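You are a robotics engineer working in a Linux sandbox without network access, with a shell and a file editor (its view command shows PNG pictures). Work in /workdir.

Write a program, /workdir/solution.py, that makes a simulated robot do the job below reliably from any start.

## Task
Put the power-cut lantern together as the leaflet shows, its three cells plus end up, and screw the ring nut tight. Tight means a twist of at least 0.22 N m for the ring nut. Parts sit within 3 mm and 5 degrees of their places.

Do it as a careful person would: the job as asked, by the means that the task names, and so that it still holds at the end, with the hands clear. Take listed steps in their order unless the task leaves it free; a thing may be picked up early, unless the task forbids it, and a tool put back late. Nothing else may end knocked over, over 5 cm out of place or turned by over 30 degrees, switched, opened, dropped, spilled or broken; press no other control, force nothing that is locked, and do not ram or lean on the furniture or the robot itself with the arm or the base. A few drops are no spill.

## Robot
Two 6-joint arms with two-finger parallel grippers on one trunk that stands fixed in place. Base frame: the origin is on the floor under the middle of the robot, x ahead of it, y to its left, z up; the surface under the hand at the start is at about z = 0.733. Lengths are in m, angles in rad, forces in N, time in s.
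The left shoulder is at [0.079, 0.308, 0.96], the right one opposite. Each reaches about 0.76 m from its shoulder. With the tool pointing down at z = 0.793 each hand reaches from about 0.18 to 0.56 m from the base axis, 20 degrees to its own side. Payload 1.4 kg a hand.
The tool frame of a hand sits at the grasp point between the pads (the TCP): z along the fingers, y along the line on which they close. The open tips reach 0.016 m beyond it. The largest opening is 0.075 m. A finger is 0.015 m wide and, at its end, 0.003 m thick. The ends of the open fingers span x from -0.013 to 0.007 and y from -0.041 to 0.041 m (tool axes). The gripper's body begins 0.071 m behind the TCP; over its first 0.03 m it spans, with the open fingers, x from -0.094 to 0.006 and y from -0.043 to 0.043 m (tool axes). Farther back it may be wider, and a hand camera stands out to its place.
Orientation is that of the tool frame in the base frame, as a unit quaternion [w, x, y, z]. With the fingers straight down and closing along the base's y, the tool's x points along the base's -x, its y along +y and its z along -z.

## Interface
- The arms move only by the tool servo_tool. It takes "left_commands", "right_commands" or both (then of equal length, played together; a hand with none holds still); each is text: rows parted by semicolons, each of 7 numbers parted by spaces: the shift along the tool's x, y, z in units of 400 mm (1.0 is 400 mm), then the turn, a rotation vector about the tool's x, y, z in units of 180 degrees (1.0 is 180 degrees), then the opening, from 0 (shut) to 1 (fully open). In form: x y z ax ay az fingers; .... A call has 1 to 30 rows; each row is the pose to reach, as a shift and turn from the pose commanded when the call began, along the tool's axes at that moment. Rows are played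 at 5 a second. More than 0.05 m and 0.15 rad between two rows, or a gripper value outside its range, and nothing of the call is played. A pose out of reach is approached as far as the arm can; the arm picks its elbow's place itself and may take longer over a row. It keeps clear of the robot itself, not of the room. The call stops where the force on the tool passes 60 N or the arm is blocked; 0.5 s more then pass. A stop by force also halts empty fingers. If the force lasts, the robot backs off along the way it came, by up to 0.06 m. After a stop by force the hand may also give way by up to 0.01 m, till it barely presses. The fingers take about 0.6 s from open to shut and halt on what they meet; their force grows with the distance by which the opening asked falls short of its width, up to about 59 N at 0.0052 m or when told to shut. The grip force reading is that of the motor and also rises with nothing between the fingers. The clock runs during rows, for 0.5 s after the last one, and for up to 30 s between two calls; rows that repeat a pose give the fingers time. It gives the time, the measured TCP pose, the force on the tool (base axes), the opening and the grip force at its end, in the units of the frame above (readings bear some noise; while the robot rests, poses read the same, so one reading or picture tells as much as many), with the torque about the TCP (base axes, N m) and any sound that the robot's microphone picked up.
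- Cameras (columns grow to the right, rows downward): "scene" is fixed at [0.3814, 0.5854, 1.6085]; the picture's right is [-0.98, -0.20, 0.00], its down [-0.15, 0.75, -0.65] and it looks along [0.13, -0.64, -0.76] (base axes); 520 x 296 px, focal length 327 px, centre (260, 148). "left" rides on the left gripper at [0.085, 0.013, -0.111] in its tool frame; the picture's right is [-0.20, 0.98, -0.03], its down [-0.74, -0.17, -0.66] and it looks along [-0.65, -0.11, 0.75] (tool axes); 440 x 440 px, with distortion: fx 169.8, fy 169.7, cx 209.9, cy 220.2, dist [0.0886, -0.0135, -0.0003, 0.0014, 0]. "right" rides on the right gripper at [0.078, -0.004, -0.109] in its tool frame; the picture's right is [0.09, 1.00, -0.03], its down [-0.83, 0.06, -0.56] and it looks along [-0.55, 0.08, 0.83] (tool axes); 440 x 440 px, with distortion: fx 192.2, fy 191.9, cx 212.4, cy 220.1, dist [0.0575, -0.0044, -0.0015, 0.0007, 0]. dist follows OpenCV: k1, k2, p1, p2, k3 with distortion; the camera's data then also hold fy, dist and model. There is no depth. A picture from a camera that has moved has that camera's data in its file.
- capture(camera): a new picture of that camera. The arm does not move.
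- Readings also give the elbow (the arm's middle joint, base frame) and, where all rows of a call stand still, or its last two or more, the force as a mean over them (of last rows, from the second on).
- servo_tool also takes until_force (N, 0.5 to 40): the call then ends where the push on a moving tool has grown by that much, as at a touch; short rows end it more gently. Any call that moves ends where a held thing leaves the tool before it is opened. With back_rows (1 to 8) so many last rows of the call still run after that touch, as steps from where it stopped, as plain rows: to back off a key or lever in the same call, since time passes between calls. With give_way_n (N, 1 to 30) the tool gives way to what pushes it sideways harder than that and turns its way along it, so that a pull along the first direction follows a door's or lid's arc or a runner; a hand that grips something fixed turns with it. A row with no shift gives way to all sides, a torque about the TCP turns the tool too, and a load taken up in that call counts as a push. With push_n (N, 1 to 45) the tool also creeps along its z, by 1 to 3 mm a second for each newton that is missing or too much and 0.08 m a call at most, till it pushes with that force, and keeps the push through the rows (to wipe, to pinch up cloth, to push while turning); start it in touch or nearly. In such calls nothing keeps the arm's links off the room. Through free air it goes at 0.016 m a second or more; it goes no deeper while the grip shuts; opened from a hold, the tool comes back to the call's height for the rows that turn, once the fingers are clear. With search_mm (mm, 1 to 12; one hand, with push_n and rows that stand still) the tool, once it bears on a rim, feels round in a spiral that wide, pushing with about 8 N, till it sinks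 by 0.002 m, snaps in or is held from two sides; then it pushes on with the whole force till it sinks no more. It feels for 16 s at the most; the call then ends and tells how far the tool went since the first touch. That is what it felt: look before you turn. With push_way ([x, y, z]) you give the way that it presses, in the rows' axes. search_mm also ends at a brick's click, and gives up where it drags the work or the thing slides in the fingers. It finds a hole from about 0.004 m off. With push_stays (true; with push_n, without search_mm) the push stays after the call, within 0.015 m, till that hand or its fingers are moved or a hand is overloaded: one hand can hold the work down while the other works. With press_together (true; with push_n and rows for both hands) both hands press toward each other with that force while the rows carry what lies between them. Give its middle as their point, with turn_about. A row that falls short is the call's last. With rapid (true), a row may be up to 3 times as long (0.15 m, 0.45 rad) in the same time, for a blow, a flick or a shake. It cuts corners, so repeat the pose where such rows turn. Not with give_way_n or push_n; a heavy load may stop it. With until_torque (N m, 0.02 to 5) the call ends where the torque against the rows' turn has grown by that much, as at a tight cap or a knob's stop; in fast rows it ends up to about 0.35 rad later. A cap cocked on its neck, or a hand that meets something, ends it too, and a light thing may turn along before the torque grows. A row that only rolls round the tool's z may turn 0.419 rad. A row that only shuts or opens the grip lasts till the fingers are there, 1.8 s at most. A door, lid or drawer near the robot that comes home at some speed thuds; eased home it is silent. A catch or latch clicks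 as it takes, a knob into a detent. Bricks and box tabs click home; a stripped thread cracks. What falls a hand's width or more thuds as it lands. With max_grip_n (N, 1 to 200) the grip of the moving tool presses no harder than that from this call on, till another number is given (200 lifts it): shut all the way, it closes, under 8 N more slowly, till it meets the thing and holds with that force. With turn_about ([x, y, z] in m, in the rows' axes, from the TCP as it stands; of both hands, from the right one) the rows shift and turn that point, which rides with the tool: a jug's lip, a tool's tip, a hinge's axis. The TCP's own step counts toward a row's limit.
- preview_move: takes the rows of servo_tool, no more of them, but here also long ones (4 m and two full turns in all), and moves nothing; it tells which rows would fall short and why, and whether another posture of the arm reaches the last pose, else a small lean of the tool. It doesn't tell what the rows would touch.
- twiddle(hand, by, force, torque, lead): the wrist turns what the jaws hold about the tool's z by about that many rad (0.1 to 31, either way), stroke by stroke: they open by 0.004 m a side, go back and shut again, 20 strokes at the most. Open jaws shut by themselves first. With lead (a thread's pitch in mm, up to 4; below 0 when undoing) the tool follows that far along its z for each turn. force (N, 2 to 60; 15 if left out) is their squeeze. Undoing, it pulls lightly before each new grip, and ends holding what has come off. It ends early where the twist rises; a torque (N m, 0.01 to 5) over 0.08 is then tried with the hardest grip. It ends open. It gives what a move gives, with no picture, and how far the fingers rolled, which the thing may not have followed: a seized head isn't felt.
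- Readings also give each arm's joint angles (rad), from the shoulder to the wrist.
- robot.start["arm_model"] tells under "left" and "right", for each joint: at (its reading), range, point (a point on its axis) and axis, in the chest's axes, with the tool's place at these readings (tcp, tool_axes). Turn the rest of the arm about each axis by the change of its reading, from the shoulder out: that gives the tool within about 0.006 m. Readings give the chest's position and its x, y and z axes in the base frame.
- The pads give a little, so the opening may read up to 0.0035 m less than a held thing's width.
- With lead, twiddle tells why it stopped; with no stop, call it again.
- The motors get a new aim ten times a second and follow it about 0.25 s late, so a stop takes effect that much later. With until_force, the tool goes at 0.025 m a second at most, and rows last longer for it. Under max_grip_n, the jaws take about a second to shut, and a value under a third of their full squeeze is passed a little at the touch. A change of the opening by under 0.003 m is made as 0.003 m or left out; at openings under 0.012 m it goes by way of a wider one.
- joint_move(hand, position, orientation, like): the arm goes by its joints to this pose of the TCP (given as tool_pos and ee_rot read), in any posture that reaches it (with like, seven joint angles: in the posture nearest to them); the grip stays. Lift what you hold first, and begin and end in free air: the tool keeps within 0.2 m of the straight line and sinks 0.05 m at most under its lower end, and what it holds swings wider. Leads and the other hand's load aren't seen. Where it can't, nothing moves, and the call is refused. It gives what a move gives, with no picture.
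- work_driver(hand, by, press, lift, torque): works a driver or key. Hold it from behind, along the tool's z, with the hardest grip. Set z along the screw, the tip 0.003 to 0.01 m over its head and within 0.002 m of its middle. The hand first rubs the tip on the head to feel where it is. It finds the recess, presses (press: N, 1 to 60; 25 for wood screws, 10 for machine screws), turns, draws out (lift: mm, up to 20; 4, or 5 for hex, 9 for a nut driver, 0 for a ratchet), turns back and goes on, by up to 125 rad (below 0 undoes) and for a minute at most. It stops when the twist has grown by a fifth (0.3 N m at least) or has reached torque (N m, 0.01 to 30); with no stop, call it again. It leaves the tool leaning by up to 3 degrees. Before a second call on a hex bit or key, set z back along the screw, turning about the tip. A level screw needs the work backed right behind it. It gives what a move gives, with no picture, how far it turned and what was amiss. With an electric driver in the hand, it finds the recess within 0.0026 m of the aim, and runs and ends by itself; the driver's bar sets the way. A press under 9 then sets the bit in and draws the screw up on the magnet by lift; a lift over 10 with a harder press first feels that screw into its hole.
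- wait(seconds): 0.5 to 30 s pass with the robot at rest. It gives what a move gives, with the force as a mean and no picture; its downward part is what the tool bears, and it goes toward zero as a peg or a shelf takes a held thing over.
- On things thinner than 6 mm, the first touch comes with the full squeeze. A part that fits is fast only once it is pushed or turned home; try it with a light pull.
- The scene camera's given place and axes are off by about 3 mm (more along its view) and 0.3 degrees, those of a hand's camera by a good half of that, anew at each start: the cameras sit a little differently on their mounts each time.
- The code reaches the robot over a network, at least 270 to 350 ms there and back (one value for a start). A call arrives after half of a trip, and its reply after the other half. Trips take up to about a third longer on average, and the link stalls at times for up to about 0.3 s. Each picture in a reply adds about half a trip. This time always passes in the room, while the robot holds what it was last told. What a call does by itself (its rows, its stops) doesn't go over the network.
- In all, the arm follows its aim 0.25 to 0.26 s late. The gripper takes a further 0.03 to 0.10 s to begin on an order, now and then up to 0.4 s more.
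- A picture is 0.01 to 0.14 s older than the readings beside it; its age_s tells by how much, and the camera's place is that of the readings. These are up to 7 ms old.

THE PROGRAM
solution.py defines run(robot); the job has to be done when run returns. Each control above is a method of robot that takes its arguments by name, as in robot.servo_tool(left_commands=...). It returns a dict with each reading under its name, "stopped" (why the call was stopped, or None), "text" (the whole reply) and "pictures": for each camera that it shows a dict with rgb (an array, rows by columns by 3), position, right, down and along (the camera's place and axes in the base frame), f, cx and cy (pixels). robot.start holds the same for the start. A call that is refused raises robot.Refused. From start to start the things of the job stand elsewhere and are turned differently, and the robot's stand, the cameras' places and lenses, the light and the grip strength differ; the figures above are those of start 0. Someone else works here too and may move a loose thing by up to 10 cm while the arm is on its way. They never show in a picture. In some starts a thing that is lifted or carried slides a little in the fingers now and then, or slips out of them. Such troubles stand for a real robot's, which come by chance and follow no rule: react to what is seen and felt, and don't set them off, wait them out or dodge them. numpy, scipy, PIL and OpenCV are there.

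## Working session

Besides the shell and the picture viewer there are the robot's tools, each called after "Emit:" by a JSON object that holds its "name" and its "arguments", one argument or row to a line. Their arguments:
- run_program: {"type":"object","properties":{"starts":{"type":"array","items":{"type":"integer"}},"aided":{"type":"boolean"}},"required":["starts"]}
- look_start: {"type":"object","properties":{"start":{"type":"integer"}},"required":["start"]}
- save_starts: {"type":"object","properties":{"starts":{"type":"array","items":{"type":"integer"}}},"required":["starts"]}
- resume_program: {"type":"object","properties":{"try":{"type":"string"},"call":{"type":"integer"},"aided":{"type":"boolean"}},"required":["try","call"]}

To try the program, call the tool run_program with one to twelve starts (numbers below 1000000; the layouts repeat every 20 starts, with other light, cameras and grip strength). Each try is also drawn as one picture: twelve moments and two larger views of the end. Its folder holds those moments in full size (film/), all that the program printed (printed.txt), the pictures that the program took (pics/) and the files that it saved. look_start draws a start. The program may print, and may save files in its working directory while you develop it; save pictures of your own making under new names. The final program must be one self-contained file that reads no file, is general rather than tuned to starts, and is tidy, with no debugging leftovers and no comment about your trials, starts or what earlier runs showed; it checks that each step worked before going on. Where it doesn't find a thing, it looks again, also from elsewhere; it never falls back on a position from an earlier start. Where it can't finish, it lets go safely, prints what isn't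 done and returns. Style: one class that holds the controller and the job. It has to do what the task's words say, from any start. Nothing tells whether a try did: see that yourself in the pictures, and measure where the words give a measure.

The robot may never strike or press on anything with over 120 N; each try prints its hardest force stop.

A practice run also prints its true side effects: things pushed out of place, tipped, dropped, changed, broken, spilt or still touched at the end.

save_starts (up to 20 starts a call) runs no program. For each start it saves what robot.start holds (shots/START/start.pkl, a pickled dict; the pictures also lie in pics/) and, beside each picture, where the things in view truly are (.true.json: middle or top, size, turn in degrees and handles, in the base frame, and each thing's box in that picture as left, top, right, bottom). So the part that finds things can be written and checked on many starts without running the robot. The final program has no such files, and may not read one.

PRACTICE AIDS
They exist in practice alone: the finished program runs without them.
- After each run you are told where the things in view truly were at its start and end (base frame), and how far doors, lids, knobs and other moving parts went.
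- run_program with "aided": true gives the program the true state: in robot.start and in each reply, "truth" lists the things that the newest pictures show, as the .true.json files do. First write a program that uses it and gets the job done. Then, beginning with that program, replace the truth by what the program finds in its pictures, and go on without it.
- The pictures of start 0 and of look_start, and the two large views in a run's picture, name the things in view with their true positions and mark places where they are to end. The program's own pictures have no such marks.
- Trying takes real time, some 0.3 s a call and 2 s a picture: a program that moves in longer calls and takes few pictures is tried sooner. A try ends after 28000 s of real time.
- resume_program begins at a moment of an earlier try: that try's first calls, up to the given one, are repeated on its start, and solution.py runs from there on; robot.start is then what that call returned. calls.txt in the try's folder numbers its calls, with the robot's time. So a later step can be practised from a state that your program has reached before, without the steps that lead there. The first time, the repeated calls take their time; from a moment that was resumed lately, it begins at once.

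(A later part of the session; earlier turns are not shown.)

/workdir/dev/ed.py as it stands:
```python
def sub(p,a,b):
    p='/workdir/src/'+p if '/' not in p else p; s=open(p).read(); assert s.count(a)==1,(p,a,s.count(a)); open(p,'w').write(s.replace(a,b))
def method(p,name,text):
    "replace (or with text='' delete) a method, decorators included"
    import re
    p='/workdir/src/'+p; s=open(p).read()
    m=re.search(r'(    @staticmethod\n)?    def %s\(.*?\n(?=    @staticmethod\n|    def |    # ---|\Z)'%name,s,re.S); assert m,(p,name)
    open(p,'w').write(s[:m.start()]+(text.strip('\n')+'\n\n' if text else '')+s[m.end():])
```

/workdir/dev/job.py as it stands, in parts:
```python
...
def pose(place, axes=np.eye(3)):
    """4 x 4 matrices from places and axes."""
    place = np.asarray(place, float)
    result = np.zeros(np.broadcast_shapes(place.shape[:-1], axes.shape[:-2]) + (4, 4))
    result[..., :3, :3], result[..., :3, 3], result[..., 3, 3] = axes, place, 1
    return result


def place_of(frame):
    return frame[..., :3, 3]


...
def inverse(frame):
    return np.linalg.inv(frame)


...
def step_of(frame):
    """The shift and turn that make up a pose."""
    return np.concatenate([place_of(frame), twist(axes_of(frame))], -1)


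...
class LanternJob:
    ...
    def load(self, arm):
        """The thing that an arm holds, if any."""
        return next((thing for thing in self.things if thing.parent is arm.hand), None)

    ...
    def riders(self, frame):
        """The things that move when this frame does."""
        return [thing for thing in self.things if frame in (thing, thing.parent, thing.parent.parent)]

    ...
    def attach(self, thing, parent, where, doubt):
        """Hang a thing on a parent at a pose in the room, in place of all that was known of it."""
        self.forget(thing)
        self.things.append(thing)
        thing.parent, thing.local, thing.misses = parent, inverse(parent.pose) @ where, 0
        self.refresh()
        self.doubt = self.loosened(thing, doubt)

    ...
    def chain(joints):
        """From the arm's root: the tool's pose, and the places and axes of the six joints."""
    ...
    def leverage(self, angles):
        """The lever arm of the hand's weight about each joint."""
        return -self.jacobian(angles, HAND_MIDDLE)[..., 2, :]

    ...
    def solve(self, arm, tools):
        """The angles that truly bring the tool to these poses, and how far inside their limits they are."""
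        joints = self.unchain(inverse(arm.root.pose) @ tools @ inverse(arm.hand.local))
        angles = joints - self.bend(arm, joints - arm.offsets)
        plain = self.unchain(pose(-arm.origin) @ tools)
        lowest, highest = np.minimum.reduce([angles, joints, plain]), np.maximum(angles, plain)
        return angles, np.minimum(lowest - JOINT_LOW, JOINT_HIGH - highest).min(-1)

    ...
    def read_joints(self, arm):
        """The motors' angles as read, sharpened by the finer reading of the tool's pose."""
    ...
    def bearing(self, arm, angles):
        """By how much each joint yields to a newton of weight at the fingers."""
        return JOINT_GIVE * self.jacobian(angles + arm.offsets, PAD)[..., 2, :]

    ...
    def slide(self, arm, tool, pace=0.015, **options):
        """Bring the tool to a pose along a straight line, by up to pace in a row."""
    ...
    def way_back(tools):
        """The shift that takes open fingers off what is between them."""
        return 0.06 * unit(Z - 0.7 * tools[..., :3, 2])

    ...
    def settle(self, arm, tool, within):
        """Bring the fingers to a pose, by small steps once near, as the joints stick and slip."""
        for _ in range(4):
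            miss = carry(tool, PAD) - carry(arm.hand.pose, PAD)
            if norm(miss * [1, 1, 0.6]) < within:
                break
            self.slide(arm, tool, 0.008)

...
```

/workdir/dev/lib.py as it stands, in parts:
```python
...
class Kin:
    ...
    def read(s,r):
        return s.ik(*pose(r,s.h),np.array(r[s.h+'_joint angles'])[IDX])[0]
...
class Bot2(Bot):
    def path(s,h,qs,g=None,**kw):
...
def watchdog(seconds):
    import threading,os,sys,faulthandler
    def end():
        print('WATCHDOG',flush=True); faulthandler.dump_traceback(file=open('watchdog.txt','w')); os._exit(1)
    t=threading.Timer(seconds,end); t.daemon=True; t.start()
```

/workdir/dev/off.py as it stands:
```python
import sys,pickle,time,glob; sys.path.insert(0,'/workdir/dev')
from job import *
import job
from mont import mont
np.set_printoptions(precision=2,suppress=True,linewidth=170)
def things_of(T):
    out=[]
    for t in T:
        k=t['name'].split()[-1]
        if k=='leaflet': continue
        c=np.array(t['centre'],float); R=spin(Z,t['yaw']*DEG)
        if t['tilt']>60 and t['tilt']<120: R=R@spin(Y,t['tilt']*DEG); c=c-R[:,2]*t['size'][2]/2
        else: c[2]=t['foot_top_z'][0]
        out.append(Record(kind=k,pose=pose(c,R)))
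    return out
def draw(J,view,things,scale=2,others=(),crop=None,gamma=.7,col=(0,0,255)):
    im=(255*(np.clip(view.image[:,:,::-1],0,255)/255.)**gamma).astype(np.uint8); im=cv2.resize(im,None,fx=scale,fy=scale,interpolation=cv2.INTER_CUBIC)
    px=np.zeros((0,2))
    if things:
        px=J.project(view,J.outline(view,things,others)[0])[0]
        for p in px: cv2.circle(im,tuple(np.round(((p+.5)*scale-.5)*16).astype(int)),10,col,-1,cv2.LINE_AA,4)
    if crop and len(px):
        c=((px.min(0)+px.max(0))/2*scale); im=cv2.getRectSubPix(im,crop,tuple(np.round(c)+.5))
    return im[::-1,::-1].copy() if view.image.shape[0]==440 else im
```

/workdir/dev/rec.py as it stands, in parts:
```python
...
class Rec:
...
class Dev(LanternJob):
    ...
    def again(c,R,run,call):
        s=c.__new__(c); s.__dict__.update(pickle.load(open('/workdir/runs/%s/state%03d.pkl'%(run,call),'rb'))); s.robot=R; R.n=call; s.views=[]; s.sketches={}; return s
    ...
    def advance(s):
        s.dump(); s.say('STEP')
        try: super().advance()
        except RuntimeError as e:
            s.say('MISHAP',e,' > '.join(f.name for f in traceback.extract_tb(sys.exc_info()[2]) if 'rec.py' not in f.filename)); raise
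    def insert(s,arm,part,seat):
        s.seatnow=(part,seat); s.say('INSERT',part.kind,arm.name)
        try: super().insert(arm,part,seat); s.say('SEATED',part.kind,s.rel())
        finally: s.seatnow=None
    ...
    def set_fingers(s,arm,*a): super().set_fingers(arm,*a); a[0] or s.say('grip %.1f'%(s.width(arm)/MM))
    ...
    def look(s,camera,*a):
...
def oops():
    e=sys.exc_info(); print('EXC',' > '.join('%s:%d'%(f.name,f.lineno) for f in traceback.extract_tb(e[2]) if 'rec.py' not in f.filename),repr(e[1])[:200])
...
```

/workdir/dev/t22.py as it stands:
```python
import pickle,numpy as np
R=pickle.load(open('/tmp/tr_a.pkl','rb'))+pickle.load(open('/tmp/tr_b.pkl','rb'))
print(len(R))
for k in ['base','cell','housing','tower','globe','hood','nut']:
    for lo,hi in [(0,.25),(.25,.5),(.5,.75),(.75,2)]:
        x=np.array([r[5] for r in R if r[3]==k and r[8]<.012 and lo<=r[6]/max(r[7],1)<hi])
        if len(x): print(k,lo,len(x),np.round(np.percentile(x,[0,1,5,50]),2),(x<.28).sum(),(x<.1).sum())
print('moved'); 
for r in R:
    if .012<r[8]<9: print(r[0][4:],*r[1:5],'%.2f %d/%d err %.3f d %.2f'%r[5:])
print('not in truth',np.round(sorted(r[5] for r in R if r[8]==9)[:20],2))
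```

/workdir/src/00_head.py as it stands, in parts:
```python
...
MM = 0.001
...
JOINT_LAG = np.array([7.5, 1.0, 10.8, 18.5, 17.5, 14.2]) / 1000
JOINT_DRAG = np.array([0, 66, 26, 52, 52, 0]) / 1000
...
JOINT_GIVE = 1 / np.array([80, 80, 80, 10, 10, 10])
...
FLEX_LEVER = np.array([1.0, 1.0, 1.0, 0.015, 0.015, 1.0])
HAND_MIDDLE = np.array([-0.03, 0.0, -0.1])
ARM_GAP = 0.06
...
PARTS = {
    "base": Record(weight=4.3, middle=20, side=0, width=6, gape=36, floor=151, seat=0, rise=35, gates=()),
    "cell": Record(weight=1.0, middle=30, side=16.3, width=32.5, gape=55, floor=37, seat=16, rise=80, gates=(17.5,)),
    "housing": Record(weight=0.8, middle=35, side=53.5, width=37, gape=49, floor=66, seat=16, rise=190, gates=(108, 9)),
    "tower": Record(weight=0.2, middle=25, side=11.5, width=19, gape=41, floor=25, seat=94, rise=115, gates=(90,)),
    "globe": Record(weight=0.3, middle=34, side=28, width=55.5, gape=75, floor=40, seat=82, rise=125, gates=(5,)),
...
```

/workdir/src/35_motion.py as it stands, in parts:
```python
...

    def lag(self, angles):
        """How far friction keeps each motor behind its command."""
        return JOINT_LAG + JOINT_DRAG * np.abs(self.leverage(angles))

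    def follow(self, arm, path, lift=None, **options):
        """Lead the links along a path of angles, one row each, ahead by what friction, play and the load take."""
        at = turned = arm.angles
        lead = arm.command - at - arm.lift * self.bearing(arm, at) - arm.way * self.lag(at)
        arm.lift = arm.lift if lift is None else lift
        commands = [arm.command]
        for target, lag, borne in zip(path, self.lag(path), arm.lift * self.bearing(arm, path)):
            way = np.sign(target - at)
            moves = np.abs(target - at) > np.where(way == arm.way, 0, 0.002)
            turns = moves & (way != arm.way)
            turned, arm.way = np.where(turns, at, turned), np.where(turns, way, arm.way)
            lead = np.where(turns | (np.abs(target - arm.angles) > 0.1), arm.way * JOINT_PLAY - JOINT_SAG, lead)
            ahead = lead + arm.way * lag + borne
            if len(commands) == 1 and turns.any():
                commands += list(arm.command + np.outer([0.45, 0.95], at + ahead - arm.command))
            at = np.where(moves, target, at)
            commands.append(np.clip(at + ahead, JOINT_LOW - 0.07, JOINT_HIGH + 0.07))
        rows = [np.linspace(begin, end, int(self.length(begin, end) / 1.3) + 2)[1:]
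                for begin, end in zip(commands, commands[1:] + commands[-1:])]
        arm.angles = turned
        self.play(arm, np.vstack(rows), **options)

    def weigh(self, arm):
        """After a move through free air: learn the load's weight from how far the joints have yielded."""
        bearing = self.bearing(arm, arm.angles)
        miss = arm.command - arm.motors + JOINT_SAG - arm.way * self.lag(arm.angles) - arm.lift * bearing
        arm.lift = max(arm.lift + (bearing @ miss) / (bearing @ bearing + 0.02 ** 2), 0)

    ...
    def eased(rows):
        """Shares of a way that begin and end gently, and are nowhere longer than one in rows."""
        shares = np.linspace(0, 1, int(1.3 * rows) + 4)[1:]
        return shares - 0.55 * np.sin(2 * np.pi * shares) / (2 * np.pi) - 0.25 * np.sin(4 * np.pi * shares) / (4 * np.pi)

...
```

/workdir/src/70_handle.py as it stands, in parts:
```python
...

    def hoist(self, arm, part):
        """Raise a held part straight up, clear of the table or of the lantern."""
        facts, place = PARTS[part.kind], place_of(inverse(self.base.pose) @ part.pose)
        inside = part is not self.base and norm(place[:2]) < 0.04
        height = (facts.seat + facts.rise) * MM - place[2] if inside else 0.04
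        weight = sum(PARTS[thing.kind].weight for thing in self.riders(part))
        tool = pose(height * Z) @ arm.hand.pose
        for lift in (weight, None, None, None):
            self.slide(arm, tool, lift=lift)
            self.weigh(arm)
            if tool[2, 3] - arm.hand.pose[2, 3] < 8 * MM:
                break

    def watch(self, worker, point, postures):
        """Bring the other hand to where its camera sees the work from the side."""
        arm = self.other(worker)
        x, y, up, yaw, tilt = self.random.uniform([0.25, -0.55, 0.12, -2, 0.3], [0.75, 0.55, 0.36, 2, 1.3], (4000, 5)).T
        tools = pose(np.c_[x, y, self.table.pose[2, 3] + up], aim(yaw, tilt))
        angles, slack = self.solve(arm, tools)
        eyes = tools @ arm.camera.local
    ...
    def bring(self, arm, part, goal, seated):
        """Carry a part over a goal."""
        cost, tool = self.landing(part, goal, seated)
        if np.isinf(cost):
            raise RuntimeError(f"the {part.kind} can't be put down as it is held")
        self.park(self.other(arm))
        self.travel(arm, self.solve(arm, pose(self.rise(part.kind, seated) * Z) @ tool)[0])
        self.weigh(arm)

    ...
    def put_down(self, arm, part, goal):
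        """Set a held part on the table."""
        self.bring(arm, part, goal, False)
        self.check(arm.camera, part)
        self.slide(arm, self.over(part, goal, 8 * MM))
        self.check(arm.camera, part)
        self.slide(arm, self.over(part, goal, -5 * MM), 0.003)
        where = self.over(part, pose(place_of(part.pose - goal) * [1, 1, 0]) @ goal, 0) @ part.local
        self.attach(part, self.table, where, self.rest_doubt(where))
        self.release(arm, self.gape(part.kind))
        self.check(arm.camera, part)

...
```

```bash
cd /workdir; cat src/60_plan.py
```

```text
    # ---------------------------------------------------------------- keeping clear

    @staticmethod
    def gaps(things, centres):
        """The distance from each point to the nearest of the things."""
        squares = np.ones(centres.shape[:-1], np.float32)
        for thing in things:
            x, y, z = np.moveaxis(((centres - place_of(thing.pose)) @ axes_of(thing.pose)).astype(np.float32), -1, 0)
            radius = np.sqrt(x * x + y * y)
            for inner, outer, foot, top in np.float32(RINGS[thing.kind]) * np.float32(MM):
                squares = np.minimum(squares, (radius - radius.clip(inner, outer)) ** 2 + (z - z.clip(foot, top)) ** 2)
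        return np.sqrt(squares)

    def clearance(self, things, centres):
        """The distance from each point to the things, the table, the robot's trunk and unknown ground."""
        height = centres[..., 2] - self.table.pose[2, 3]
        trunk = np.maximum(centres[..., 0] - TRUNK_FRONT, centres[..., 2] - TRUNK_TOP)
        charted = np.moveaxis(centres - CHART[0, 0], -1, 0)[:2] / CHART_STEP
        unknown = np.maximum(map_coordinates(self.room, charted, order=1, mode="nearest"), height - FREE_HEIGHT)
        return np.minimum.reduce([self.gaps(things, centres), height, trunk, unknown])

    @staticmethod
    def tightness(gaps, radii, leeway=0):
        """A cost for how near a set of balls comes to something; the fingers' small ones may come nearest."""
        room = ((gaps - radii) / (1 * MM + 0.25 * radii)).min(-1) + 0.6 * leeway
        return np.where(room > 0.6, 2 / np.maximum(room, 0.6), np.inf)

    def hardship(self, arm, tools, width, things, rise=0.03, leeway=0):
        """A cost for holding each pose, lifting from it and backing away; infinite where that can't be done.

        Plans keep margins to the joints' limits and to the things; a leeway of 1 uses them up.
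        """
        costs, back = np.zeros(len(tools)), self.way_back(tools)
        for shift in (ORIGIN, back, back / 2, rise * Z, rise * Z / 2):
            some = np.flatnonzero(np.isfinite(costs))
            if len(some):
                angles, slack = self.solve(arm, (pose(shift) @ tools)[some])
                slack = slack + 0.07 * leeway
                costs[some[slack <= 0]] = np.inf
                some, angles, slack = some[slack > 0], angles[slack > 0], slack[slack > 0]
            if len(some):
                centres, radii = self.body_balls(arm, angles, width)
                cost = self.tightness(self.clearance(things, centres), radii, leeway) + 0.1 / (slack + 0.07)
                cost += 0.1 * (angles[:, 4:] ** 2).sum(1) + 3 * np.maximum(STEADY_ELBOW - angles[:, 2], 0)
                costs[some] = np.maximum(costs[some], cost)
        return costs

    @staticmethod
    def way_back(tools):
        """The shift that takes open fingers off what is between them."""
        return 0.06 * unit(Z - 0.7 * tools[..., :3, 2])

    def crowding(self, arm, path, avoid=()):
        """The least gap that an arm and its load keep at each posture, also to the other arm in its postures."""
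        centres, radii = self.body_balls(arm, path, max(arm.opening, self.width(arm)), True)
        gaps = self.clearance(self.others(arm.hand), centres)
        other = self.other(arm)
        for angles in (other.angles, *avoid):
            balls, sizes = self.body_balls(other, angles, FULL_OPENING)
            fingers = carry(self.hand_at(other, angles), FINGER_BALL[:3])
            for ball, size in [*zip(balls[sizes > 0.02], sizes[sizes > 0.02]), (fingers, FINGER_BALL[3])]:
                gaps = np.minimum(gaps, norm(centres - ball, axis=-1) - size - ARM_GAP)
        return (gaps - radii).min(-1)

    def detours(self, arm, angles):
        """A posture, some above it or drawn in from it, and the two that are reached most freely of many near it."""
        tool = self.hand_at(arm, angles)
        up, inward = grid([0.04, 0.1, 0.18, 0.28], [0, 0.12])
        shifts = np.outer(up, Z) + np.outer(inward, unit((arm.origin - place_of(tool)) * [1, 1, 0]))
        tools = np.r_[pose(shifts) @ tool, tool @ nudge(self.random.normal(0, [35, 35, 35, 7, 7, 7] * MM_DEG, (100, 6)))]
        vias = np.clip(self.solve(arm, tools)[0], JOINT_LOW + 0.1, JOINT_HIGH - 0.1)
        gaps = self.crowding(arm, np.vstack(np.linspace(angles, vias, 9))).reshape(9, -1)
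        return [angles, *vias[:len(up)], *vias[np.argsort(self.unease(gaps).sum(0))[:2]]]

    @staticmethod
    def unease(gaps):
        """How many times a step counts that leaves only such a gap."""
        return 1 + (np.maximum(0.035 - gaps, 0) / 0.012) ** 3 + 100 * (gaps < 0.003)

    def travel(self, arm, goal):
        """Go to a posture by the shortest way that keeps well clear of everything."""
        def stretch(begin, end):
            rows = self.length(begin, end)
            gaps = self.crowding(arm, np.linspace(begin, end, int(2.5 * rows) + 2))
            return np.inf if gaps.min() < least else rows * self.unease(gaps).mean()

        least = min(0.003, self.crowding(arm, np.array([arm.angles, goal])).min() - 0.003)
        firsts = [(stretch(arm.angles, via), via) for via in self.detours(arm, arm.angles)]
        lasts = [(stretch(via, goal), via) for via in self.detours(arm, goal)]
        ways = [(a + b + self.length(first, last), a + b, first, last) for a, first in firsts for b, last in lasts]
        best, corners = np.inf, None
        for bound, ends, first, last in sorted(ways, key=lambda way: way[0]):
            if bound < best and (cost := ends + stretch(first, last)) < best:
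                best, corners = cost, [arm.angles, first, last, goal]
        if corners is None:
            raise RuntimeError(f"the {arm.name} arm finds no free way")
        self.follow(arm, np.vstack([begin + np.outer(self.eased(self.length(begin, end)), end - begin)
                                    for begin, end in zip(corners, corners[1:]) if begin is not end]))

    # ---------------------------------------------------------------- planning

    @staticmethod
    def grasps(kind, angles):
        """Poses of the tool in a part's axes, with the fingers at these angles to its axis."""
        height = PARTS[kind].floor + 2.5 + 6.5 * (np.abs(np.sin(angles)) + np.abs(np.cos(angles)))
        return pose(np.multiply.outer(height * MM, Z), aim(0, angles)) @ pose(-PAD)

    @staticmethod
    def gape(kind, seated=False):
        """How far the fingers open around a part."""
        return (PARTS[kind].width + 10 if seated else PARTS[kind].gape) * MM

    def holds(self, kind, where, seated, things):
        """For each arm and each angle of the fingers to a part: the least cost of holding it there, and the grasp."""
        angles, spins = grid(GRASP_ANGLES, np.arange(0, 360, 15) * DEG)
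        up = axes_of(where)[2]
        if abs(up[2]) < 0.7:
            spins = spins + np.arctan2(up[1], up[0])
        grasps = pose(ORIGIN, spin(Z, spins)) @ self.grasps(kind, angles)
        tools, width = where @ grasps, self.gape(kind, seated)
        balls = self.hand_balls(width)
        own = self.gaps([Record(kind=kind, pose=np.eye(4))], carry(self.grasps(kind, GRASP_ANGLES), balls[:, :3]))
        own = np.repeat(self.tightness(own, balls[:, 3]), len(angles) // len(GRASP_ANGLES))
        some = (np.abs(tools[:, 2, 1]) < 0.2) & (tools[:, 2, 2] < 0.05) & np.isfinite(own)
        costs = np.full((2, len(tools)), np.inf)
        for number, arm in enumerate(self.arms):
            costs[number, some] = own[some] + self.hardship(arm, tools[some], width, things, self.rise(kind, seated))
        costs = costs.reshape(2, len(GRASP_ANGLES), -1)
        return costs.min(2), grasps.reshape(len(GRASP_ANGLES), -1, 4, 4)[np.arange(len(GRASP_ANGLES)), costs.argmin(2)]

    def landing(self, part, goal, seated):
        """The cost and the tool's pose for putting a held part down at a goal, turned as suits the arm."""
        spins = np.arange(0, 360, 5) * DEG
        tools = goal @ pose(ORIGIN, spin(Z, spins)) @ inverse(part.local)
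        costs = self.hardship(self.holder(part), tools, self.gape(part.kind, seated), self.others(part),
                              self.rise(part.kind, seated), leeway=1)
        costs += 5 * tools[:, 2, 1] ** 2 + 3 * (part is self.base) * np.abs(np.sin(spins / 2 * (3 if len(self.riders(part)) == 1 else 1)))
        return costs.min(), tools[costs.argmin()]

    @staticmethod
    def rise(kind, seated):
        """From how high a part comes straight down."""
        return (PARTS[kind].rise if seated else 35) * MM

    def seats(self, kind):
        """The free poses for a part of this kind, in the base's axes."""
        places = (CUP_PLACES if kind == "cell" else ORIGIN[None]) + PARTS[kind].seat * MM * Z
        return [pose(place) for place in places if not any(
            thing.kind == kind and norm(place_of(thing.local) - place) < 0.02 for thing in self.riders(self.base))]

    def free_spots(self, part):
        """Places on the table that are in easy reach and have room for this part."""
        spots = self.spots[(self.overreach(self.spots) < 0.16) & (np.abs(self.spots[:, 1]) < 0.42)]
        return spots[self.footroom(part.kind, spots, self.others(part)) > 0.025]

    def rests(self, part):
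        """Poses on the table in which a part may be put down on its way, to be gripped anew."""
        spots = self.random.permutation(self.free_spots(part))[:50]
        poses = list(self.resting(part.kind, spots, 0, 0))
        if part.pose[2, 2] < 0.7 and PARTS[part.kind].side:
            which, yaws = grid(np.argsort(spots[:, 0] - 0.3 * np.abs(spots[:, 1]))[:8], np.arange(0, 360, 30) * DEG)
            poses += list(self.resting(part.kind, spots[which], yaws, 1))
        return poses

    def route(self, part, goals, seated):
        """The first leg of the best way to bring a part to one of the goals, if need be in stages."""
        others, arm = self.others(part), self.holder(part)
        picks, grasps = self.holds(part.kind, part.pose, False, others)
        stages, tables, firsts = [], [], []
        for more, final in ((goals, seated), (self.rests(part), False)):
            for stage in more:
                stages.append(stage)
                tables.append(self.holds(part.kind, stage, final, others)[0])
                firsts.append(np.full_like(picks, self.landing(part, stage, final)[0]) if arm else picks + tables[-1])
            togo = np.where(np.arange(len(stages)) < len(goals), 0, HOPELESS if arm else np.inf)[:, None, None]
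            for _ in range(3):
                togo = np.minimum(togo, (tables + (tables + togo).min(0)).min((1, 2), keepdims=True) + STAGE_COST)
            totals = firsts + togo
            if totals.min() < STAGE_COST + 4 or not arm and np.isinf(picks.min() + np.min(tables)):
                break
        stage, side, angle = np.unravel_index(totals.argmin(), totals.shape)
        return Record(cost=totals.min(), part=part, arm=arm or self.arms[side], grasp=grasps[side, angle],
                      goal=stages[stage], seated=seated and stage < len(goals))

    def overreach(self, spots):
        """How far each spot is from where a hand can turn the nut from straight above."""
        distances = np.array([norm((arm.origin - spots)[..., :2], axis=-1) for arm in self.arms])
        return np.abs(distances - distances.clip(*UPRIGHT_REACH)).min(0)

    def outlook(self, site, loose):
        """What it would cost to fit the loose parts and turn the nut if the base stood at this pose."""
        lantern, total = self.laden(Record(kind="base", pose=site)), 250 * self.overreach(place_of(site))
        for kind in PARTS:
            alike = sorted((part for part in loose if part.kind == kind), key=lambda part: part.pose[1, 3])
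            loose = [part for part in loose if part.kind != kind]
            for part, seat in zip(alike, sorted((site @ seat for seat in self.seats(kind)), key=lambda seat: seat[1, 3])):
                picks = np.minimum(self.holds(kind, part.pose, False, lantern + loose)[0], 4 * STAGE_COST)
                puts = np.minimum(self.holds(kind, seat, True, lantern + loose)[0], HOPELESS)
                total += min((picks + puts).min(), picks.min() + puts.min() + 2 * STAGE_COST)
                lantern.append(Record(kind=kind, pose=seat))
        return total

    def sites(self, spot, count):
        """Poses of the base on a spot, turned so that its free cups face the arms as well as may be."""
        sites = self.resting("base", spot, np.arange(0, 360 if self.riders(self.base)[1:] else 120, 12) * DEG, False)
        cups = unit(np.array([place_of(sites @ seat) - spot for seat in self.seats("cell") or [np.eye(4)]])[..., :2])
        ways = np.array([arm.origin - spot for arm in self.arms])[:, :2]
        facing = (cups @ unit(ways).T - 4 * np.maximum(norm(ways, axis=1) - 0.54, 0)).max(2).min(0)
        return list(sites[np.argsort(-facing)[:count]])

    def better_site(self, loose):
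        """The first leg of a move of the base that is worth its cost, if there is one."""
        present = np.inf if self.holder(self.base) else self.outlook(self.base.pose, loose)
        if present < EASY_COST * len(loose) + 2 * STAGE_COST:
            return None
        spots = [] if self.holder(self.base) else [place_of(self.base.pose)]
        for spot in sorted(self.free_spots(self.base), key=lambda spot: norm(spot - WORK_SPOT) + 2 * self.overreach(spot)):
            if len(spots) < 10 and all(norm((spot - other)[:2]) > 0.05 for other in spots):
                spots.append(spot)
        sites = [self.sites(spot, 1)[0] for spot in spots]
        rated = sorted(((self.outlook(site, loose), site) for site in sites), key=lambda pair: pair[0])
        rated += [(self.outlook(site, loose), site) for _, best in rated[:2] for site in self.sites(place_of(best), 5)[1:]]
        for cost, site in sorted(rated, key=lambda pair: pair[0])[:3]:
            leg = self.route(self.base, [site], False)
            if cost + leg.cost + STAGE_COST < present:
                return leg
        return None
```

```bash
cd /workdir; cp solution.py /tmp/stub.py; cat > dev/ex1.py <<'E'
from rec import *
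class Ex(Dev):
    def play(s,arm,commands,**o):
        s.c0=arm.command.copy(); s.m0=s.read_joints(arm); s.c1=commands[-1]; s.arm_=arm; s.rows=len(commands); s.told=False
        try: super().play(arm,commands,**o)
        finally: s.tell()
    def hold_still(s,arm): s.tell(); super().hold_still(arm)
    def tell(s):
        if s.told or not s.on: return
        s.told=True; arm=s.arm_; m=s.read_joints(arm); P=lambda q:s.chain(q)[0]
        g=step_of(inverse(P(m))@P(s.c1))
        print('r%d L%.1f gap %.0f %.0f° dq %s cmd %.0f went %.0f F %.0f'%(s.rows,arm.lift,norm(g[:3])/MM,norm(g[3:])/DEG,' '.join('%.0f'%x for x in (s.c1-m)[1:4]*1000),norm(place_of(P(s.c1)-P(s.c0)))/MM,norm(place_of(P(m)-P(s.m0)))/MM,s.reply[arm.name+'_wrist_force'][2]),(s.reply['stopped'] or '')[:17])
    def hoist(s,arm,part):
        s.on=True; tool=arm.hand.pose.copy()
        with suppress(RuntimeError): super().hoist(arm,part)
        print('slow')
        with suppress(RuntimeError):
            for L in [2,4,5,6,7,7.5,8,8.5,9,9.5,10,10.5,11,12]:
                s.slide(arm,pose(.01*Z)@tool,lift=L)
        print('long')
        s.slide(arm,tool,lift=0)
        with suppress(RuntimeError):
            s.slide(arm,pose(.04*Z)@tool,lift=9)
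            s.set_fingers(arm,0)
            s.slide(arm,pose(.045*Z)@tool)
            s.slide(arm,pose(.06*Z)@tool)
            s.slide(arm,pose(.06*Z-.05*X)@tool)
            s.slide(arm,pose(.06*Z)@tool)
            s.slide(arm,tool)
        print('press')
        s.slide(arm,tool,lift=0)
        with suppress(RuntimeError):
            for L in range(4,30,2):
                s.slide(arm,tool,lift=-L)
        raise KeyError
def go(robot):
    watchdog(900); R=Rec(robot); J=Ex.again(R,'026_start35',19); J.on=False
    try: J.advance()
    except Exception: oops()
E
cat > solution.py <<'E'
import sys; sys.path.insert(0,'/workdir/dev')
from ex1 import go
def run(robot): go(robot)
E
```

```text
(no output)
```

Emit:
{"name": "resume_program", "arguments": {
  "try": "026_start35",
  "call": 19,
  "aided": true
}}

```text
start 35: the program crashed; ended at 77 s after 0 calls; force stops 0; side effects: none; picture: runs/027_start35/film.png
truly, at the start (base frame, m): lantern base middle [0.63, -0.027, 0.814], turned -89.0 degrees; dry cell middle [0.445, -0.318, 0.752], turned -5.0 degrees; dry cell middle [0.471, 0.098, 0.752], turned -92.0 degrees; dry cell middle [0.517, -0.44, 0.752], turned -34.0 degrees; battery housing middle [0.401, -0.068, 0.761], turned -163.0 degrees; light tower middle [0.39, 0.22, 0.747], turned -50.0 degrees; lantern globe middle [0.409, -0.176, 0.756], turned -158.0 degrees; lantern hood middle [0.589, -0.25, 0.736], turned 153.0 degrees; ring nut middle [0.609, -0.377, 0.736], turned -139.0 degrees
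truly, at the end (base frame, m): lantern base middle [0.63, -0.027, 0.814], turned -89.0 degrees; dry cell middle [0.445, -0.318, 0.752], turned -5.0 degrees; dry cell middle [0.471, 0.098, 0.752], turned -92.0 degrees; dry cell middle [0.517, -0.44, 0.752], turned -34.0 degrees; battery housing middle [0.401, -0.068, 0.761], turned -163.0 degrees; light tower middle [0.39, 0.22, 0.747], turned -50.0 degrees; lantern globe middle [0.409, -0.176, 0.756], turned -158.0 degrees; lantern hood middle [0.589, -0.25, 0.736], turned 153.0 degrees; ring nut middle [0.609, -0.377, 0.736], turned -139.0 degrees
Traceback (most recent call last):
  File "solution.py", line 3, in run
    def run(robot): go(robot)
                    ~~^^^^^^^
  File "/workdir/dev/ex1.py", line 37, in go
    watchdog(900); R=Rec(robot); J=Ex.again(R,'026_start35',19); J.on=False
                                   ~~~~~~~~^^^^^^^^^^^^^^^^^^^^
  File "/workdir/dev/rec.py", line 30, in again
    s=c.__new__(c); s.__dict__.update(pickle.load(open('/workdir/runs/%s/state%03d.pkl'%(run,call),'rb'))); s.robot=R; R.n=call; s.views=[]; s.sketches={}; return s
                                                  ~~~~^^^^^^^^^^^^^^^^^^^^^^^^^^^^^^^^^^^^^^^^^^^^^^^^^^
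FileNotFoundError: [Errno 2] No such file or directory: '/workdir/runs/026_start35/state019.pkl'
```

```bash
cd /workdir/dev; python3 - <<'E'
from ed import *
import re
s=open('rec.py').read()
s=s.replace("""        s=c.__new__(c); s.__dict__.update(pickle.load(open('/workdir/runs/%s/state%03d.pkl'%(run,call),'rb'))); s.robot=R; R.n=call; s.views=[]; s.sketches={}; return s""",
"""        s=c.__new__(c); f='/workdir/runs/%s/state%03d.pkl'%(run,call)
        if os.path.exists(f): s.__dict__.update(pickle.load(open(f,'rb')))
        else:
            import lk; J,cam,a,T=lk.load(run,call); J.look(cam,*a); s.__dict__.update(J.__dict__)
        s.robot=R; R.n=call; s.views=[]; s.sketches={}; return s""")
open('rec.py','w').write(s)
s=open('ex1.py').read()
s=s.replace("""J=Ex.again(R,'026_start35',19); J.on=False
    try: J.advance()""","""J=Ex.again(R,'026_start35',24); J.on=False
    try:
        arm=J.arms[1]; part=J.base; tool=pose(-J.way_back(arm.hand.pose)/4)@arm.hand.pose
        J.settle(arm,tool,.0015); J.set_fingers(arm,0,GRIP_FORCE); J.attach(part,arm.hand,part.pose,[1]*6); J.hoist(arm,part)""")
open('ex1.py','w').write(s)
E
```

```text
(no output)
```

Emit:
{"name": "resume_program", "arguments": {
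  "try": "026_start35",
  "call": 24,
  "aided": true
}}

```text
start 35: the program ran to its end; ended at 189 s after 43 calls; force stops 0; side effects: ln base is still touched; picture: runs/028_start35/film.png
truly, at the start (base frame, m): lantern base middle [0.63, -0.027, 0.814], turned -89.0 degrees; dry cell middle [0.445, -0.318, 0.752], turned -5.0 degrees; dry cell middle [0.471, 0.098, 0.752], turned -92.0 degrees; dry cell middle [0.517, -0.44, 0.752], turned -34.0 degrees; battery housing middle [0.401, -0.068, 0.761], turned -163.0 degrees; light tower middle [0.39, 0.22, 0.747], turned -50.0 degrees; lantern globe middle [0.409, -0.176, 0.756], turned -158.0 degrees; lantern hood middle [0.589, -0.25, 0.736], turned 153.0 degrees; ring nut middle [0.609, -0.377, 0.736], turned -139.0 degrees
truly, at the end (base frame, m): lantern base middle [0.622, -0.031, 0.818], turned -86.0 degrees; dry cell middle [0.445, -0.318, 0.752], turned -5.0 degrees; dry cell middle [0.471, 0.098, 0.752], turned -92.0 degrees; dry cell middle [0.517, -0.44, 0.752], turned -34.0 degrees; battery housing middle [0.401, -0.068, 0.761], turned -163.0 degrees; light tower middle [0.39, 0.22, 0.747], turned -50.0 degrees; lantern globe middle [0.409, -0.176, 0.756], turned -158.0 degrees; lantern hood middle [0.589, -0.25, 0.736], turned 153.0 degrees; ring nut middle [0.609, -0.377, 0.736], turned -139.0 degrees; leaflet middle [0.792, 0.018, 0.854], turned -78.0 degrees
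r9 L4.3 gap 113 14° dq -111 -67 -68 cmd 123 went 12 F -11 
r7 L5.2 gap 160 22° dq -148 -80 -152 cmd 51 went 4 F -13 
r6 L7.0 gap 198 29° dq -156 -111 -240 cmd 38 went 12 F -7 stopped in row 6 
slow
r8 L2.0 gap 20 6° dq 30 10 -141 cmd 34 went 14 F 3 
r5 L4.0 gap 39 10° dq 15 -4 -182 cmd 34 went 11 F 1 
r4 L5.0 gap 71 14° dq 7 -54 -201 cmd 35 went 1 F -3 
r4 L6.0 gap 83 16° dq -1 -62 -218 cmd 13 went 1 F -4 
r4 L7.0 gap 92 17° dq -19 -67 -203 cmd 13 went 6 F -7 
r6 L7.5 gap 118 16° dq -107 -61 -101 cmd 39 went 3 F -10 
r6 L8.0 gap 104 14° dq -113 -26 -104 cmd 15 went 3 F -10 
r4 L8.5 gap 109 15° dq -117 -29 -107 cmd 11 went 1 F -11 
r4 L9.0 gap 113 15° dq -121 -31 -112 cmd 5 went 0 F -10 
r4 L9.5 gap 118 16° dq -125 -34 -117 cmd 5 went 1 F -10 
r4 L10.0 gap 123 16° dq -129 -36 -123 cmd 5 went 0 F -12 
r4 L10.5 gap 128 17° dq -132 -38 -129 cmd 5 went 0 F -11 
r4 L11.0 gap 133 18° dq -136 -41 -135 cmd 5 went 0 F -12 
r4 L12.0 gap 143 19° dq -143 -47 -149 cmd 11 went 2 F -13 
long
r8 L0.0 gap 28 2° dq 41 32 -63 cmd 179 went 9 F 7 
r11 L9.0 gap 151 21° dq -139 -72 -150 cmd 197 went 19 F -14 
r2 L9.0 gap 151 21° dq -139 -72 -151 cmd 0 went 0 F -14 
r6 L9.0 gap 160 22° dq -143 -84 -150 cmd 29 went 17 F -14 
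r5 L9.0 gap 161 22° dq -141 -93 -145 cmd 23 went 21 F -15 
r10 L9.0 gap 130 20° dq -130 -33 -186 cmd 65 went 53 F -11 
r10 L9.0 gap 98 16° dq -45 -78 -154 cmd 65 went 49 F -12 
r10 L9.0 gap 80 15° dq -28 -30 -206 cmd 64 went 43 F -6 
press
r6 L0.0 gap 29 1° dq 54 16 -64 cmd 110 went 5 F 6 
r5 L-4.0 gap 73 7° dq 96 37 -11 cmd 48 went 4 F 12 
r4 L-6.0 gap 98 12° dq 111 47 43 cmd 24 went 5 F 15 
r6 L-8.0 gap 137 21° dq 125 57 178 cmd 46 went 3 F 14 
r4 L-10.0 gap 141 22° dq 131 50 199 cmd 3 went 1 F 16 
r6 L-12.0 gap 107 18° dq 64 65 181 cmd 36 went 6 F 10 
r6 L-14.0 gap 148 22° dq 143 57 189 cmd 45 went 3 F 18 
r4 L-16.0 gap 178 26° dq 160 101 199 cmd 35 went 4 F 23 
r4 L-18.0 gap 190 28° dq 169 110 216 cmd 17 went 5 F 24 
r5 L-20.0 gap 153 25° dq 118 78 240 cmd 46 went 9 F 15 
r4 L-22.0 gap 202 31° dq 192 94 251 cmd 58 went 10 F 26 
r7 L-24.0 gap 199 32° dq 156 110 299 cmd 18 went 6 F 22 
r7 L-26.0 gap 236 37° dq 223 110 312 cmd 43 went 8 F 29 
r7 L-28.0 gap 216 36° dq 167 121 336 cmd 26 went 4 F 23 
EXC go:40 > hoist:35 KeyError()
```

```bash
cd /workdir/dev; python3 - <<'E'
s=open('ex1.py').read()
a=s.index("        with suppress(RuntimeError): super().hoist"); b=s.index("        raise KeyError")
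s=s[:a]+'''        e=np.eye(6)[3]
        def up():
            s.slide(arm,pose(.04*Z)@tool,lift=9); s.slide(arm,pose(.05*Z)@tool); print('tilt',np.arccos(-arm.hand.pose[2,2])/DEG,'z',arm.hand.pose[2,3]-tool[2,3],s.bearing(arm,arm.angles),s.leverage(arm.angles))
        with suppress(RuntimeError):
            up(); print('sweep')
            s.play(arm,arm.command-np.outer(np.r_[np.linspace(0,.35,15)[1:],np.linspace(.35,0,15)],e))
            print('steps')
            for k in range(16):
                s.play(arm,arm.command-np.outer([.01,.02,.03,.03],e))
        print('tilt',np.arccos(-arm.hand.pose[2,2])/DEG)
        with suppress(RuntimeError):
            s.slide(arm,tool,lift=0); print('J4 against table')
            for k in range(16):
                s.play(arm,arm.command+np.outer([.33,.66,1,1],.04*e+.7*s.bearing(arm,arm.angles)*-1*(1-e)))
'''+s[b:]
open('ex1.py','w').write(s)
E
```

```text
(no output)
```

Emit:
{"name": "resume_program", "arguments": {
  "try": "026_start35",
  "call": 24,
  "aided": true
}}

```text
start 35: the program ran to its end; ended at 153 s after 25 calls; force stops 0; side effects: ln base is still touched; picture: runs/029_start35/film.png
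truly, at the start (base frame, m): lantern base middle [0.63, -0.027, 0.814], turned -89.0 degrees; dry cell middle [0.445, -0.318, 0.752], turned -5.0 degrees; dry cell middle [0.471, 0.098, 0.752], turned -92.0 degrees; dry cell middle [0.517, -0.44, 0.752], turned -34.0 degrees; battery housing middle [0.401, -0.068, 0.761], turned -163.0 degrees; light tower middle [0.39, 0.22, 0.747], turned -50.0 degrees; lantern globe middle [0.409, -0.176, 0.756], turned -158.0 degrees; lantern hood middle [0.589, -0.25, 0.736], turned 153.0 degrees; ring nut middle [0.609, -0.377, 0.736], turned -139.0 degrees
truly, at the end (base frame, m): lantern base middle [0.584, -0.044, 0.814], turned -91.0 degrees; dry cell middle [0.445, -0.318, 0.752], turned -5.0 degrees; dry cell middle [0.471, 0.098, 0.752], turned -92.0 degrees; dry cell middle [0.517, -0.44, 0.752], turned -34.0 degrees; battery housing middle [0.401, -0.068, 0.761], turned -163.0 degrees; light tower middle [0.39, 0.22, 0.747], turned -50.0 degrees; lantern globe middle [0.409, -0.176, 0.756], turned -158.0 degrees; lantern hood middle [0.589, -0.25, 0.736], turned 153.0 degrees; ring nut middle [0.609, -0.377, 0.736], turned -139.0 degrees; leaflet middle [0.792, 0.018, 0.854], turned -78.0 degrees
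r11 L9.0 gap 160 22° dq -144 -85 -146 cmd 176 went 15 F -15 
r7 L9.0 gap 165 23° dq -144 -88 -161 cmd 44 went 37 F -15 
tilt 55.14057420215193 z 0.04912251766046127 [ 0.     -0.0077 -0.0054 -0.018   0.0008 -0.    ] [-0.      0.5459  0.3567  0.1063 -0.0034  0.0005]
sweep
r29 L9.0 gap 164 23° dq -144 -88 -159 cmd 0 went 1 F -13 
steps
r4 L9.0 gap 202 30° dq -163 -106 -246 cmd 7 went 32 F -8 stopped in row 4 
tilt 47.05161258275084
r8 L0.0 gap 29 1° dq 52 21 -67 cmd 38 went 20 F 6 
J4 against table
r4 L0.0 gap 40 3° dq 57 20 -17 cmd 14 went 1 F 6 
r4 L0.0 gap 53 6° dq 62 23 23 cmd 14 went 1 F 6 
r4 L0.0 gap 65 9° dq 67 26 62 cmd 14 went 1 F 8 
r4 L0.0 gap 77 12° dq 72 30 101 cmd 14 went 1 F 8 
r4 L0.0 gap 90 14° dq 77 34 139 cmd 14 went 1 F 8 
r4 L0.0 gap 102 17° dq 82 37 174 cmd 14 went 2 F 10 
r4 L0.0 gap 113 19° dq 87 41 209 cmd 14 went 1 F 11 
r4 L0.0 gap 125 22° dq 93 48 237 cmd 14 went 1 F 12 
r4 L0.0 gap 135 23° dq 98 65 242 cmd 13 went 3 F 13 
r4 L0.0 gap 147 26° dq 105 69 273 cmd 13 went 2 F 14 
r4 L0.0 gap 155 27° dq 115 76 280 cmd 13 went 5 F 16 
r4 L0.0 gap 162 28° dq 128 80 285 cmd 13 went 6 F 18 
r4 L0.0 gap 164 28° dq 143 84 265 cmd 13 went 11 F 20 
r4 L0.0 gap 159 26° dq 159 85 216 cmd 13 went 19 F 23 
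r4 L0.0 gap 168 29° dq 164 86 255 cmd 12 went 1 F 24 
r4 L0.0 gap 176 31° dq 160 101 280 cmd 12 went 2 F 22 
EXC go:34 > hoist:29 KeyError()
```

```bash
cd /workdir/dev; cp /tmp/stub.py ../solution.py; cat /tmp/a.log /tmp/b.log; pgrep -f t21; python3 t22.py
```

```text
7681
7682Traceback (most recent call last):
  File "/workdir/dev/t22.py", line 2, in <module>
    R=pickle.load(open('/tmp/tr_a.pkl','rb'))+pickle.load(open('/tmp/tr_b.pkl','rb'))
                  ~~~~^^^^^^^^^^^^^^^^^^^^^^
FileNotFoundError: [Errno 2] No such file or directory: '/tmp/tr_a.pkl'
```

```bash
cd /workdir; cp -r src old/src_ctx6; cd dev; python3 - <<'E'
from ed import *
method('70_handle.py','hoist','''    def hoist(self, arm, part):
        """Raise a held part clear of the table or of the lantern, bearing as much weight as that takes.

        The move ends on its way down, since an arm that rests far below a rising command counts as blocked.
        """
        facts, place = PARTS[part.kind], place_of(inverse(self.base.pose) @ part.pose)
        inside = part is not self.base and norm(place[:2]) < 0.04
        short = max((facts.seat + facts.rise) * MM - place[2], 0) if inside else 0.04
        weight = sum(PARTS[thing.kind].weight for thing in self.riders(part))
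        tool = pose(short * Z) @ arm.hand.pose
        for _ in range(5):
            heights = np.r_[(short + 0.01) * self.eased(short / 0.015 + 1) - short, 0.01 * (1 - self.eased(0))]
            self.follow(arm, self.solve(arm, pose(np.outer(heights, Z)) @ tool)[0], lift=weight)
            if (short := tool[2, 3] - arm.hand.pose[2, 3]) < 8 * MM:
                return
            weight += min(short / np.sum(self.bearing(arm, arm.angles) ** 2 / JOINT_GIVE), 4)
        if short > 0.025:
            raise RuntimeError(f"the {part.kind} can't be lifted")
''')
sub('70_handle.py','''        """Carry a part over a goal."""
''','''        """Carry a part over a goal."""
        if not arm.lift:
            self.hoist(arm, part)
''')
sub('70_handle.py','''-5 * MM), 0.003)
''','''-5 * MM), 0.003)
        self.follow(arm, np.tile(arm.angles, (2, 1)), lift=0)
''')
sub('35_motion.py','''    def lag(self, angles):
        """How far friction keeps each motor behind its command."""
        return JOINT_LAG + JOINT_DRAG * np.abs(self.leverage(angles))''','''    def lag(self, arm, angles):
        """How far friction keeps each motor behind its command."""
        return JOINT_LAG + JOINT_DRAG * np.abs(self.leverage(angles)) * (1 + max(arm.lift, 0) / ARM_WEIGHT)''')
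sub('35_motion.py','self.lag(at)','self.lag(arm, at)')
sub('35_motion.py','self.lag(path)','self.lag(arm, path)')
sub('35_motion.py','self.lag(arm.angles)','self.lag(arm, arm.angles)')
sub('35_motion.py','0.02 ** 2), 0)','0.02 ** 2), 0.05)')
sub('00_head.py','HAND_MIDDLE = np.array([-0.03, 0.0, -0.1])','HAND_MIDDLE, ARM_WEIGHT = np.array([-0.03, 0.0, -0.1]), 20')
E
grep -n "self.lag\|\.lag(" ../src/*.py *.py | grep -v "^job"; sleep 240; pgrep -f t21; python3 t22.py
```

```text
../src/35_motion.py:55:        lead = arm.command - at - arm.lift * self.bearing(arm, at) - arm.way * self.lag(arm, at)
../src/35_motion.py:58:        for target, lag, borne in zip(path, self.lag(arm, path), arm.lift * self.bearing(arm, path)):
../src/35_motion.py:77:        miss = arm.command - arm.motors + JOINT_SAG - arm.way * self.lag(arm, arm.angles) - arm.lift * bearing
dr.py:10:        exp=arm.motors-JOINT_SAG+arm.way*J.lag(arm.angles)
mock.py:14:            L=J.lag(q); q=np.clip(q,c+JOINT_SAG-L,c+JOINT_SAG+L)
wt.py:11:        b=J.bearing(arm,arm.angles); m=arm.command-arm.motors+JOINT_SAG-arm.way*J.lag(arm.angles)
2625
base 0 46 [0.26 0.38 0.62 0.83] 1 0
base 0.25 71 [0.48 0.59 0.67 0.79] 0 0
base 0.5 117 [0.5  0.55 0.6  0.72] 0 0
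base 0.75 514 [0.41 0.5  0.56 0.72] 0 0
cell 0.25 3 [0.75 0.75 0.77 0.89] 0 0
cell 0.5 29 [0.53 0.54 0.61 0.85] 0 0
cell 0.75 322 [0.52 0.56 0.67 0.8 ] 0 0
housing 0 12 [0.7  0.71 0.72 0.88] 0 0
housing 0.25 44 [0.49 0.51 0.62 0.78] 0 0
housing 0.5 37 [0.15 0.3  0.57 0.75] 1 0
housing 0.75 228 [0.24 0.33 0.56 0.77] 1 0
tower 0.25 5 [0.48 0.49 0.51 0.64] 0 0
tower 0.5 22 [0.35 0.35 0.36 0.57] 0 0
tower 0.75 227 [0.13 0.26 0.4  0.63] 4 0
globe 0 3 [0.67 0.67 0.68 0.72] 0 0
globe 0.25 48 [-0.03 -0.01  0.04  0.64] 14 8
globe 0.5 57 [0.32 0.34 0.4  0.62] 0 0
globe 0.75 232 [0.34 0.45 0.51 0.67] 0 0
hood 0.25 9 [0.51 0.51 0.52 0.66] 0 0
hood 0.5 37 [0.25 0.31 0.5  0.79] 1 0
hood 0.75 305 [0.52 0.57 0.62 0.74] 0 0
nut 0.5 10 [0.35 0.35 0.38 0.72] 0 0
nut 0.75 223 [0.27 0.3  0.37 0.64] 1 0
moved
start14 70 left cell True 0.02 88/88 err 0.077 d 0.21
start14 74 left cell False -0.04 42/42 err 0.077 d 0.44
start14 77 scene cell False -0.08 27/27 err 0.077 d 1.18
start17 101 right cell True 0.81 104/104 err 0.012 d 0.18
start21 37 left base True 0.88 87/374 err 0.014 d 0.24
start24 41 right base False -0.02 377/434 err 0.060 d 0.19
start24 45 left base False -0.08 273/273 err 0.060 d 0.51
start24 47 right base False -0.02 179/179 err 0.060 d 0.63
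start24 305 right nut True 0.04 44/44 err 0.018 d 0.19
start24 319 right nut True 0.73 59/59 err 0.015 d 0.20
start24 321 right nut True 0.73 75/75 err 0.015 d 0.16
start27 309 left nut True 0.83 46/46 err 0.013 d 0.17
start27 311 left nut True 0.55 51/51 err 0.012 d 0.20
start27 313 left nut True 0.70 63/63 err 0.012 d 0.15
start35 5 left hood False 0.71 34/34 err 0.014 d 0.86
start35 7 right hood False 0.78 55/55 err 0.012 d 0.56
start35 9 left hood False 0.73 44/44 err 0.012 d 0.65
start35 11 right cell False 0.67 52/52 err 0.012 d 0.35
start35 49 right base True 0.02 142/399 err 0.020 d 0.25
start35 53 left base False -0.06 248/248 err 0.019 d 0.54
start35 55 right base False 0.12 189/203 err 0.019 d 0.61
start35 56 scene base False 0.21 94/210 err 0.019 d 1.40
start38 141 right base True 0.76 364/364 err 0.012 d 0.38
start38 144 right base True 0.75 332/364 err 0.012 d 0.38
not in truth []
```

```bash
cd /workdir/dev; cat > t22.py <<'E'
import pickle,numpy as np
R=pickle.load(open('/tmp/tr_a.pkl','rb'))+pickle.load(open('/tmp/tr_b.pkl','rb'))
for r in R:
    if r[8]<.012 and r[5]<.3: print(r[0][4:],*r[1:5],'%.2f %d/%d err %.3f d %.2f'%r[5:])
print([ (r[6],r[7]) for r in R if r[3]=='globe' and r[4]])
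print([ (r[6],r[7]) for r in R if r[3]=='globe' and r[1]<20][:40])
for k in ['base','cell','housing','tower','globe','hood','nut']: print(k,np.round(np.percentile([r[6]/r[7] for r in R if r[3]==k and r[4]],[0,5,25,50]),2),np.round(np.percentile([r[5] for r in R if r[3]==k and r[4] and r[8]<.012],[0,5,25,50]),2))
E
python3 t22.py
```

```text
start14 70 left base False 0.26 35/327 err 0.006 d 0.38
start14 179 left globe False 0.04 33/119 err 0.008 d 0.45
start14 188 left globe False 0.09 32/119 err 0.008 d 0.45
start14 197 left globe False 0.06 33/119 err 0.008 d 0.45
start14 206 left globe False 0.05 32/119 err 0.008 d 0.45
start14 215 left globe False 0.01 33/119 err 0.008 d 0.45
start14 224 left globe False 0.08 33/119 err 0.008 d 0.46
start14 233 left globe False 0.04 34/119 err 0.008 d 0.46
start21 85 left hood False 0.25 32/55 err 0.007 d 0.61
start24 45 left tower False 0.13 26/34 err 0.001 d 0.62
start24 99 right globe False 0.19 40/124 err 0.001 d 0.40
start24 103 right globe False 0.13 34/126 err 0.001 d 0.39
start24 117 right globe False -0.03 34/124 err 0.001 d 0.40
start24 127 left tower False 0.26 34/38 err 0.001 d 0.48
start24 131 right globe False 0.14 33/124 err 0.001 d 0.40
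start24 140 right globe False 0.20 52/119 err 0.001 d 0.42
start19 153 right tower False 0.20 34/34 err 0.010 d 0.68
start35 43 right housing False 0.15 84/140 err 0.010 d 0.18
start35 53 left housing False 0.29 103/115 err 0.011 d 0.63
start35 53 left globe False 0.27 34/71 err 0.010 d 0.72
start35 55 right housing False 0.29 141/141 err 0.011 d 0.52
start35 55 right tower False 0.26 29/32 err 0.005 d 0.75
start35 60 right housing False 0.24 209/209 err 0.012 d 0.36
start35 62 left globe False 0.16 30/73 err 0.010 d 0.71
start35 67 right nut False 0.27 31/39 err 0.011 d 0.33
start35 225 left nut False 0.30 29/29 err 0.010 d 0.90
start38 69 left nut False 0.29 29/29 err 0.009 d 0.46
[(293, 293), (349, 349), (293, 293), (349, 349), (266, 266), (315, 315), (269, 269), (325, 325), (310, 310), (364, 364), (281, 281), (342, 342), (308, 308), (364, 364)]
[(168, 168), (158, 158), (109, 112), (158, 158), (94, 112), (133, 133), (146, 146)]
base [0.13 0.4  0.86 0.96] [0.49 0.55 0.66 0.74]
cell [0.68 0.81 1.   1.  ] [0.67 0.69 0.75 0.8 ]
housing [0.84 0.85 0.9  0.94] [0.68 0.69 0.73 0.78]
tower [1. 1. 1. 1.] [0.56 0.56 0.59 0.64]
globe [1. 1. 1. 1.] [0.53 0.53 0.57 0.6 ]
hood [0.99 1.   1.   1.  ] [0.7  0.7  0.78 0.83]
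nut [1. 1. 1. 1.] [0.4  0.51 0.57 0.77]
```

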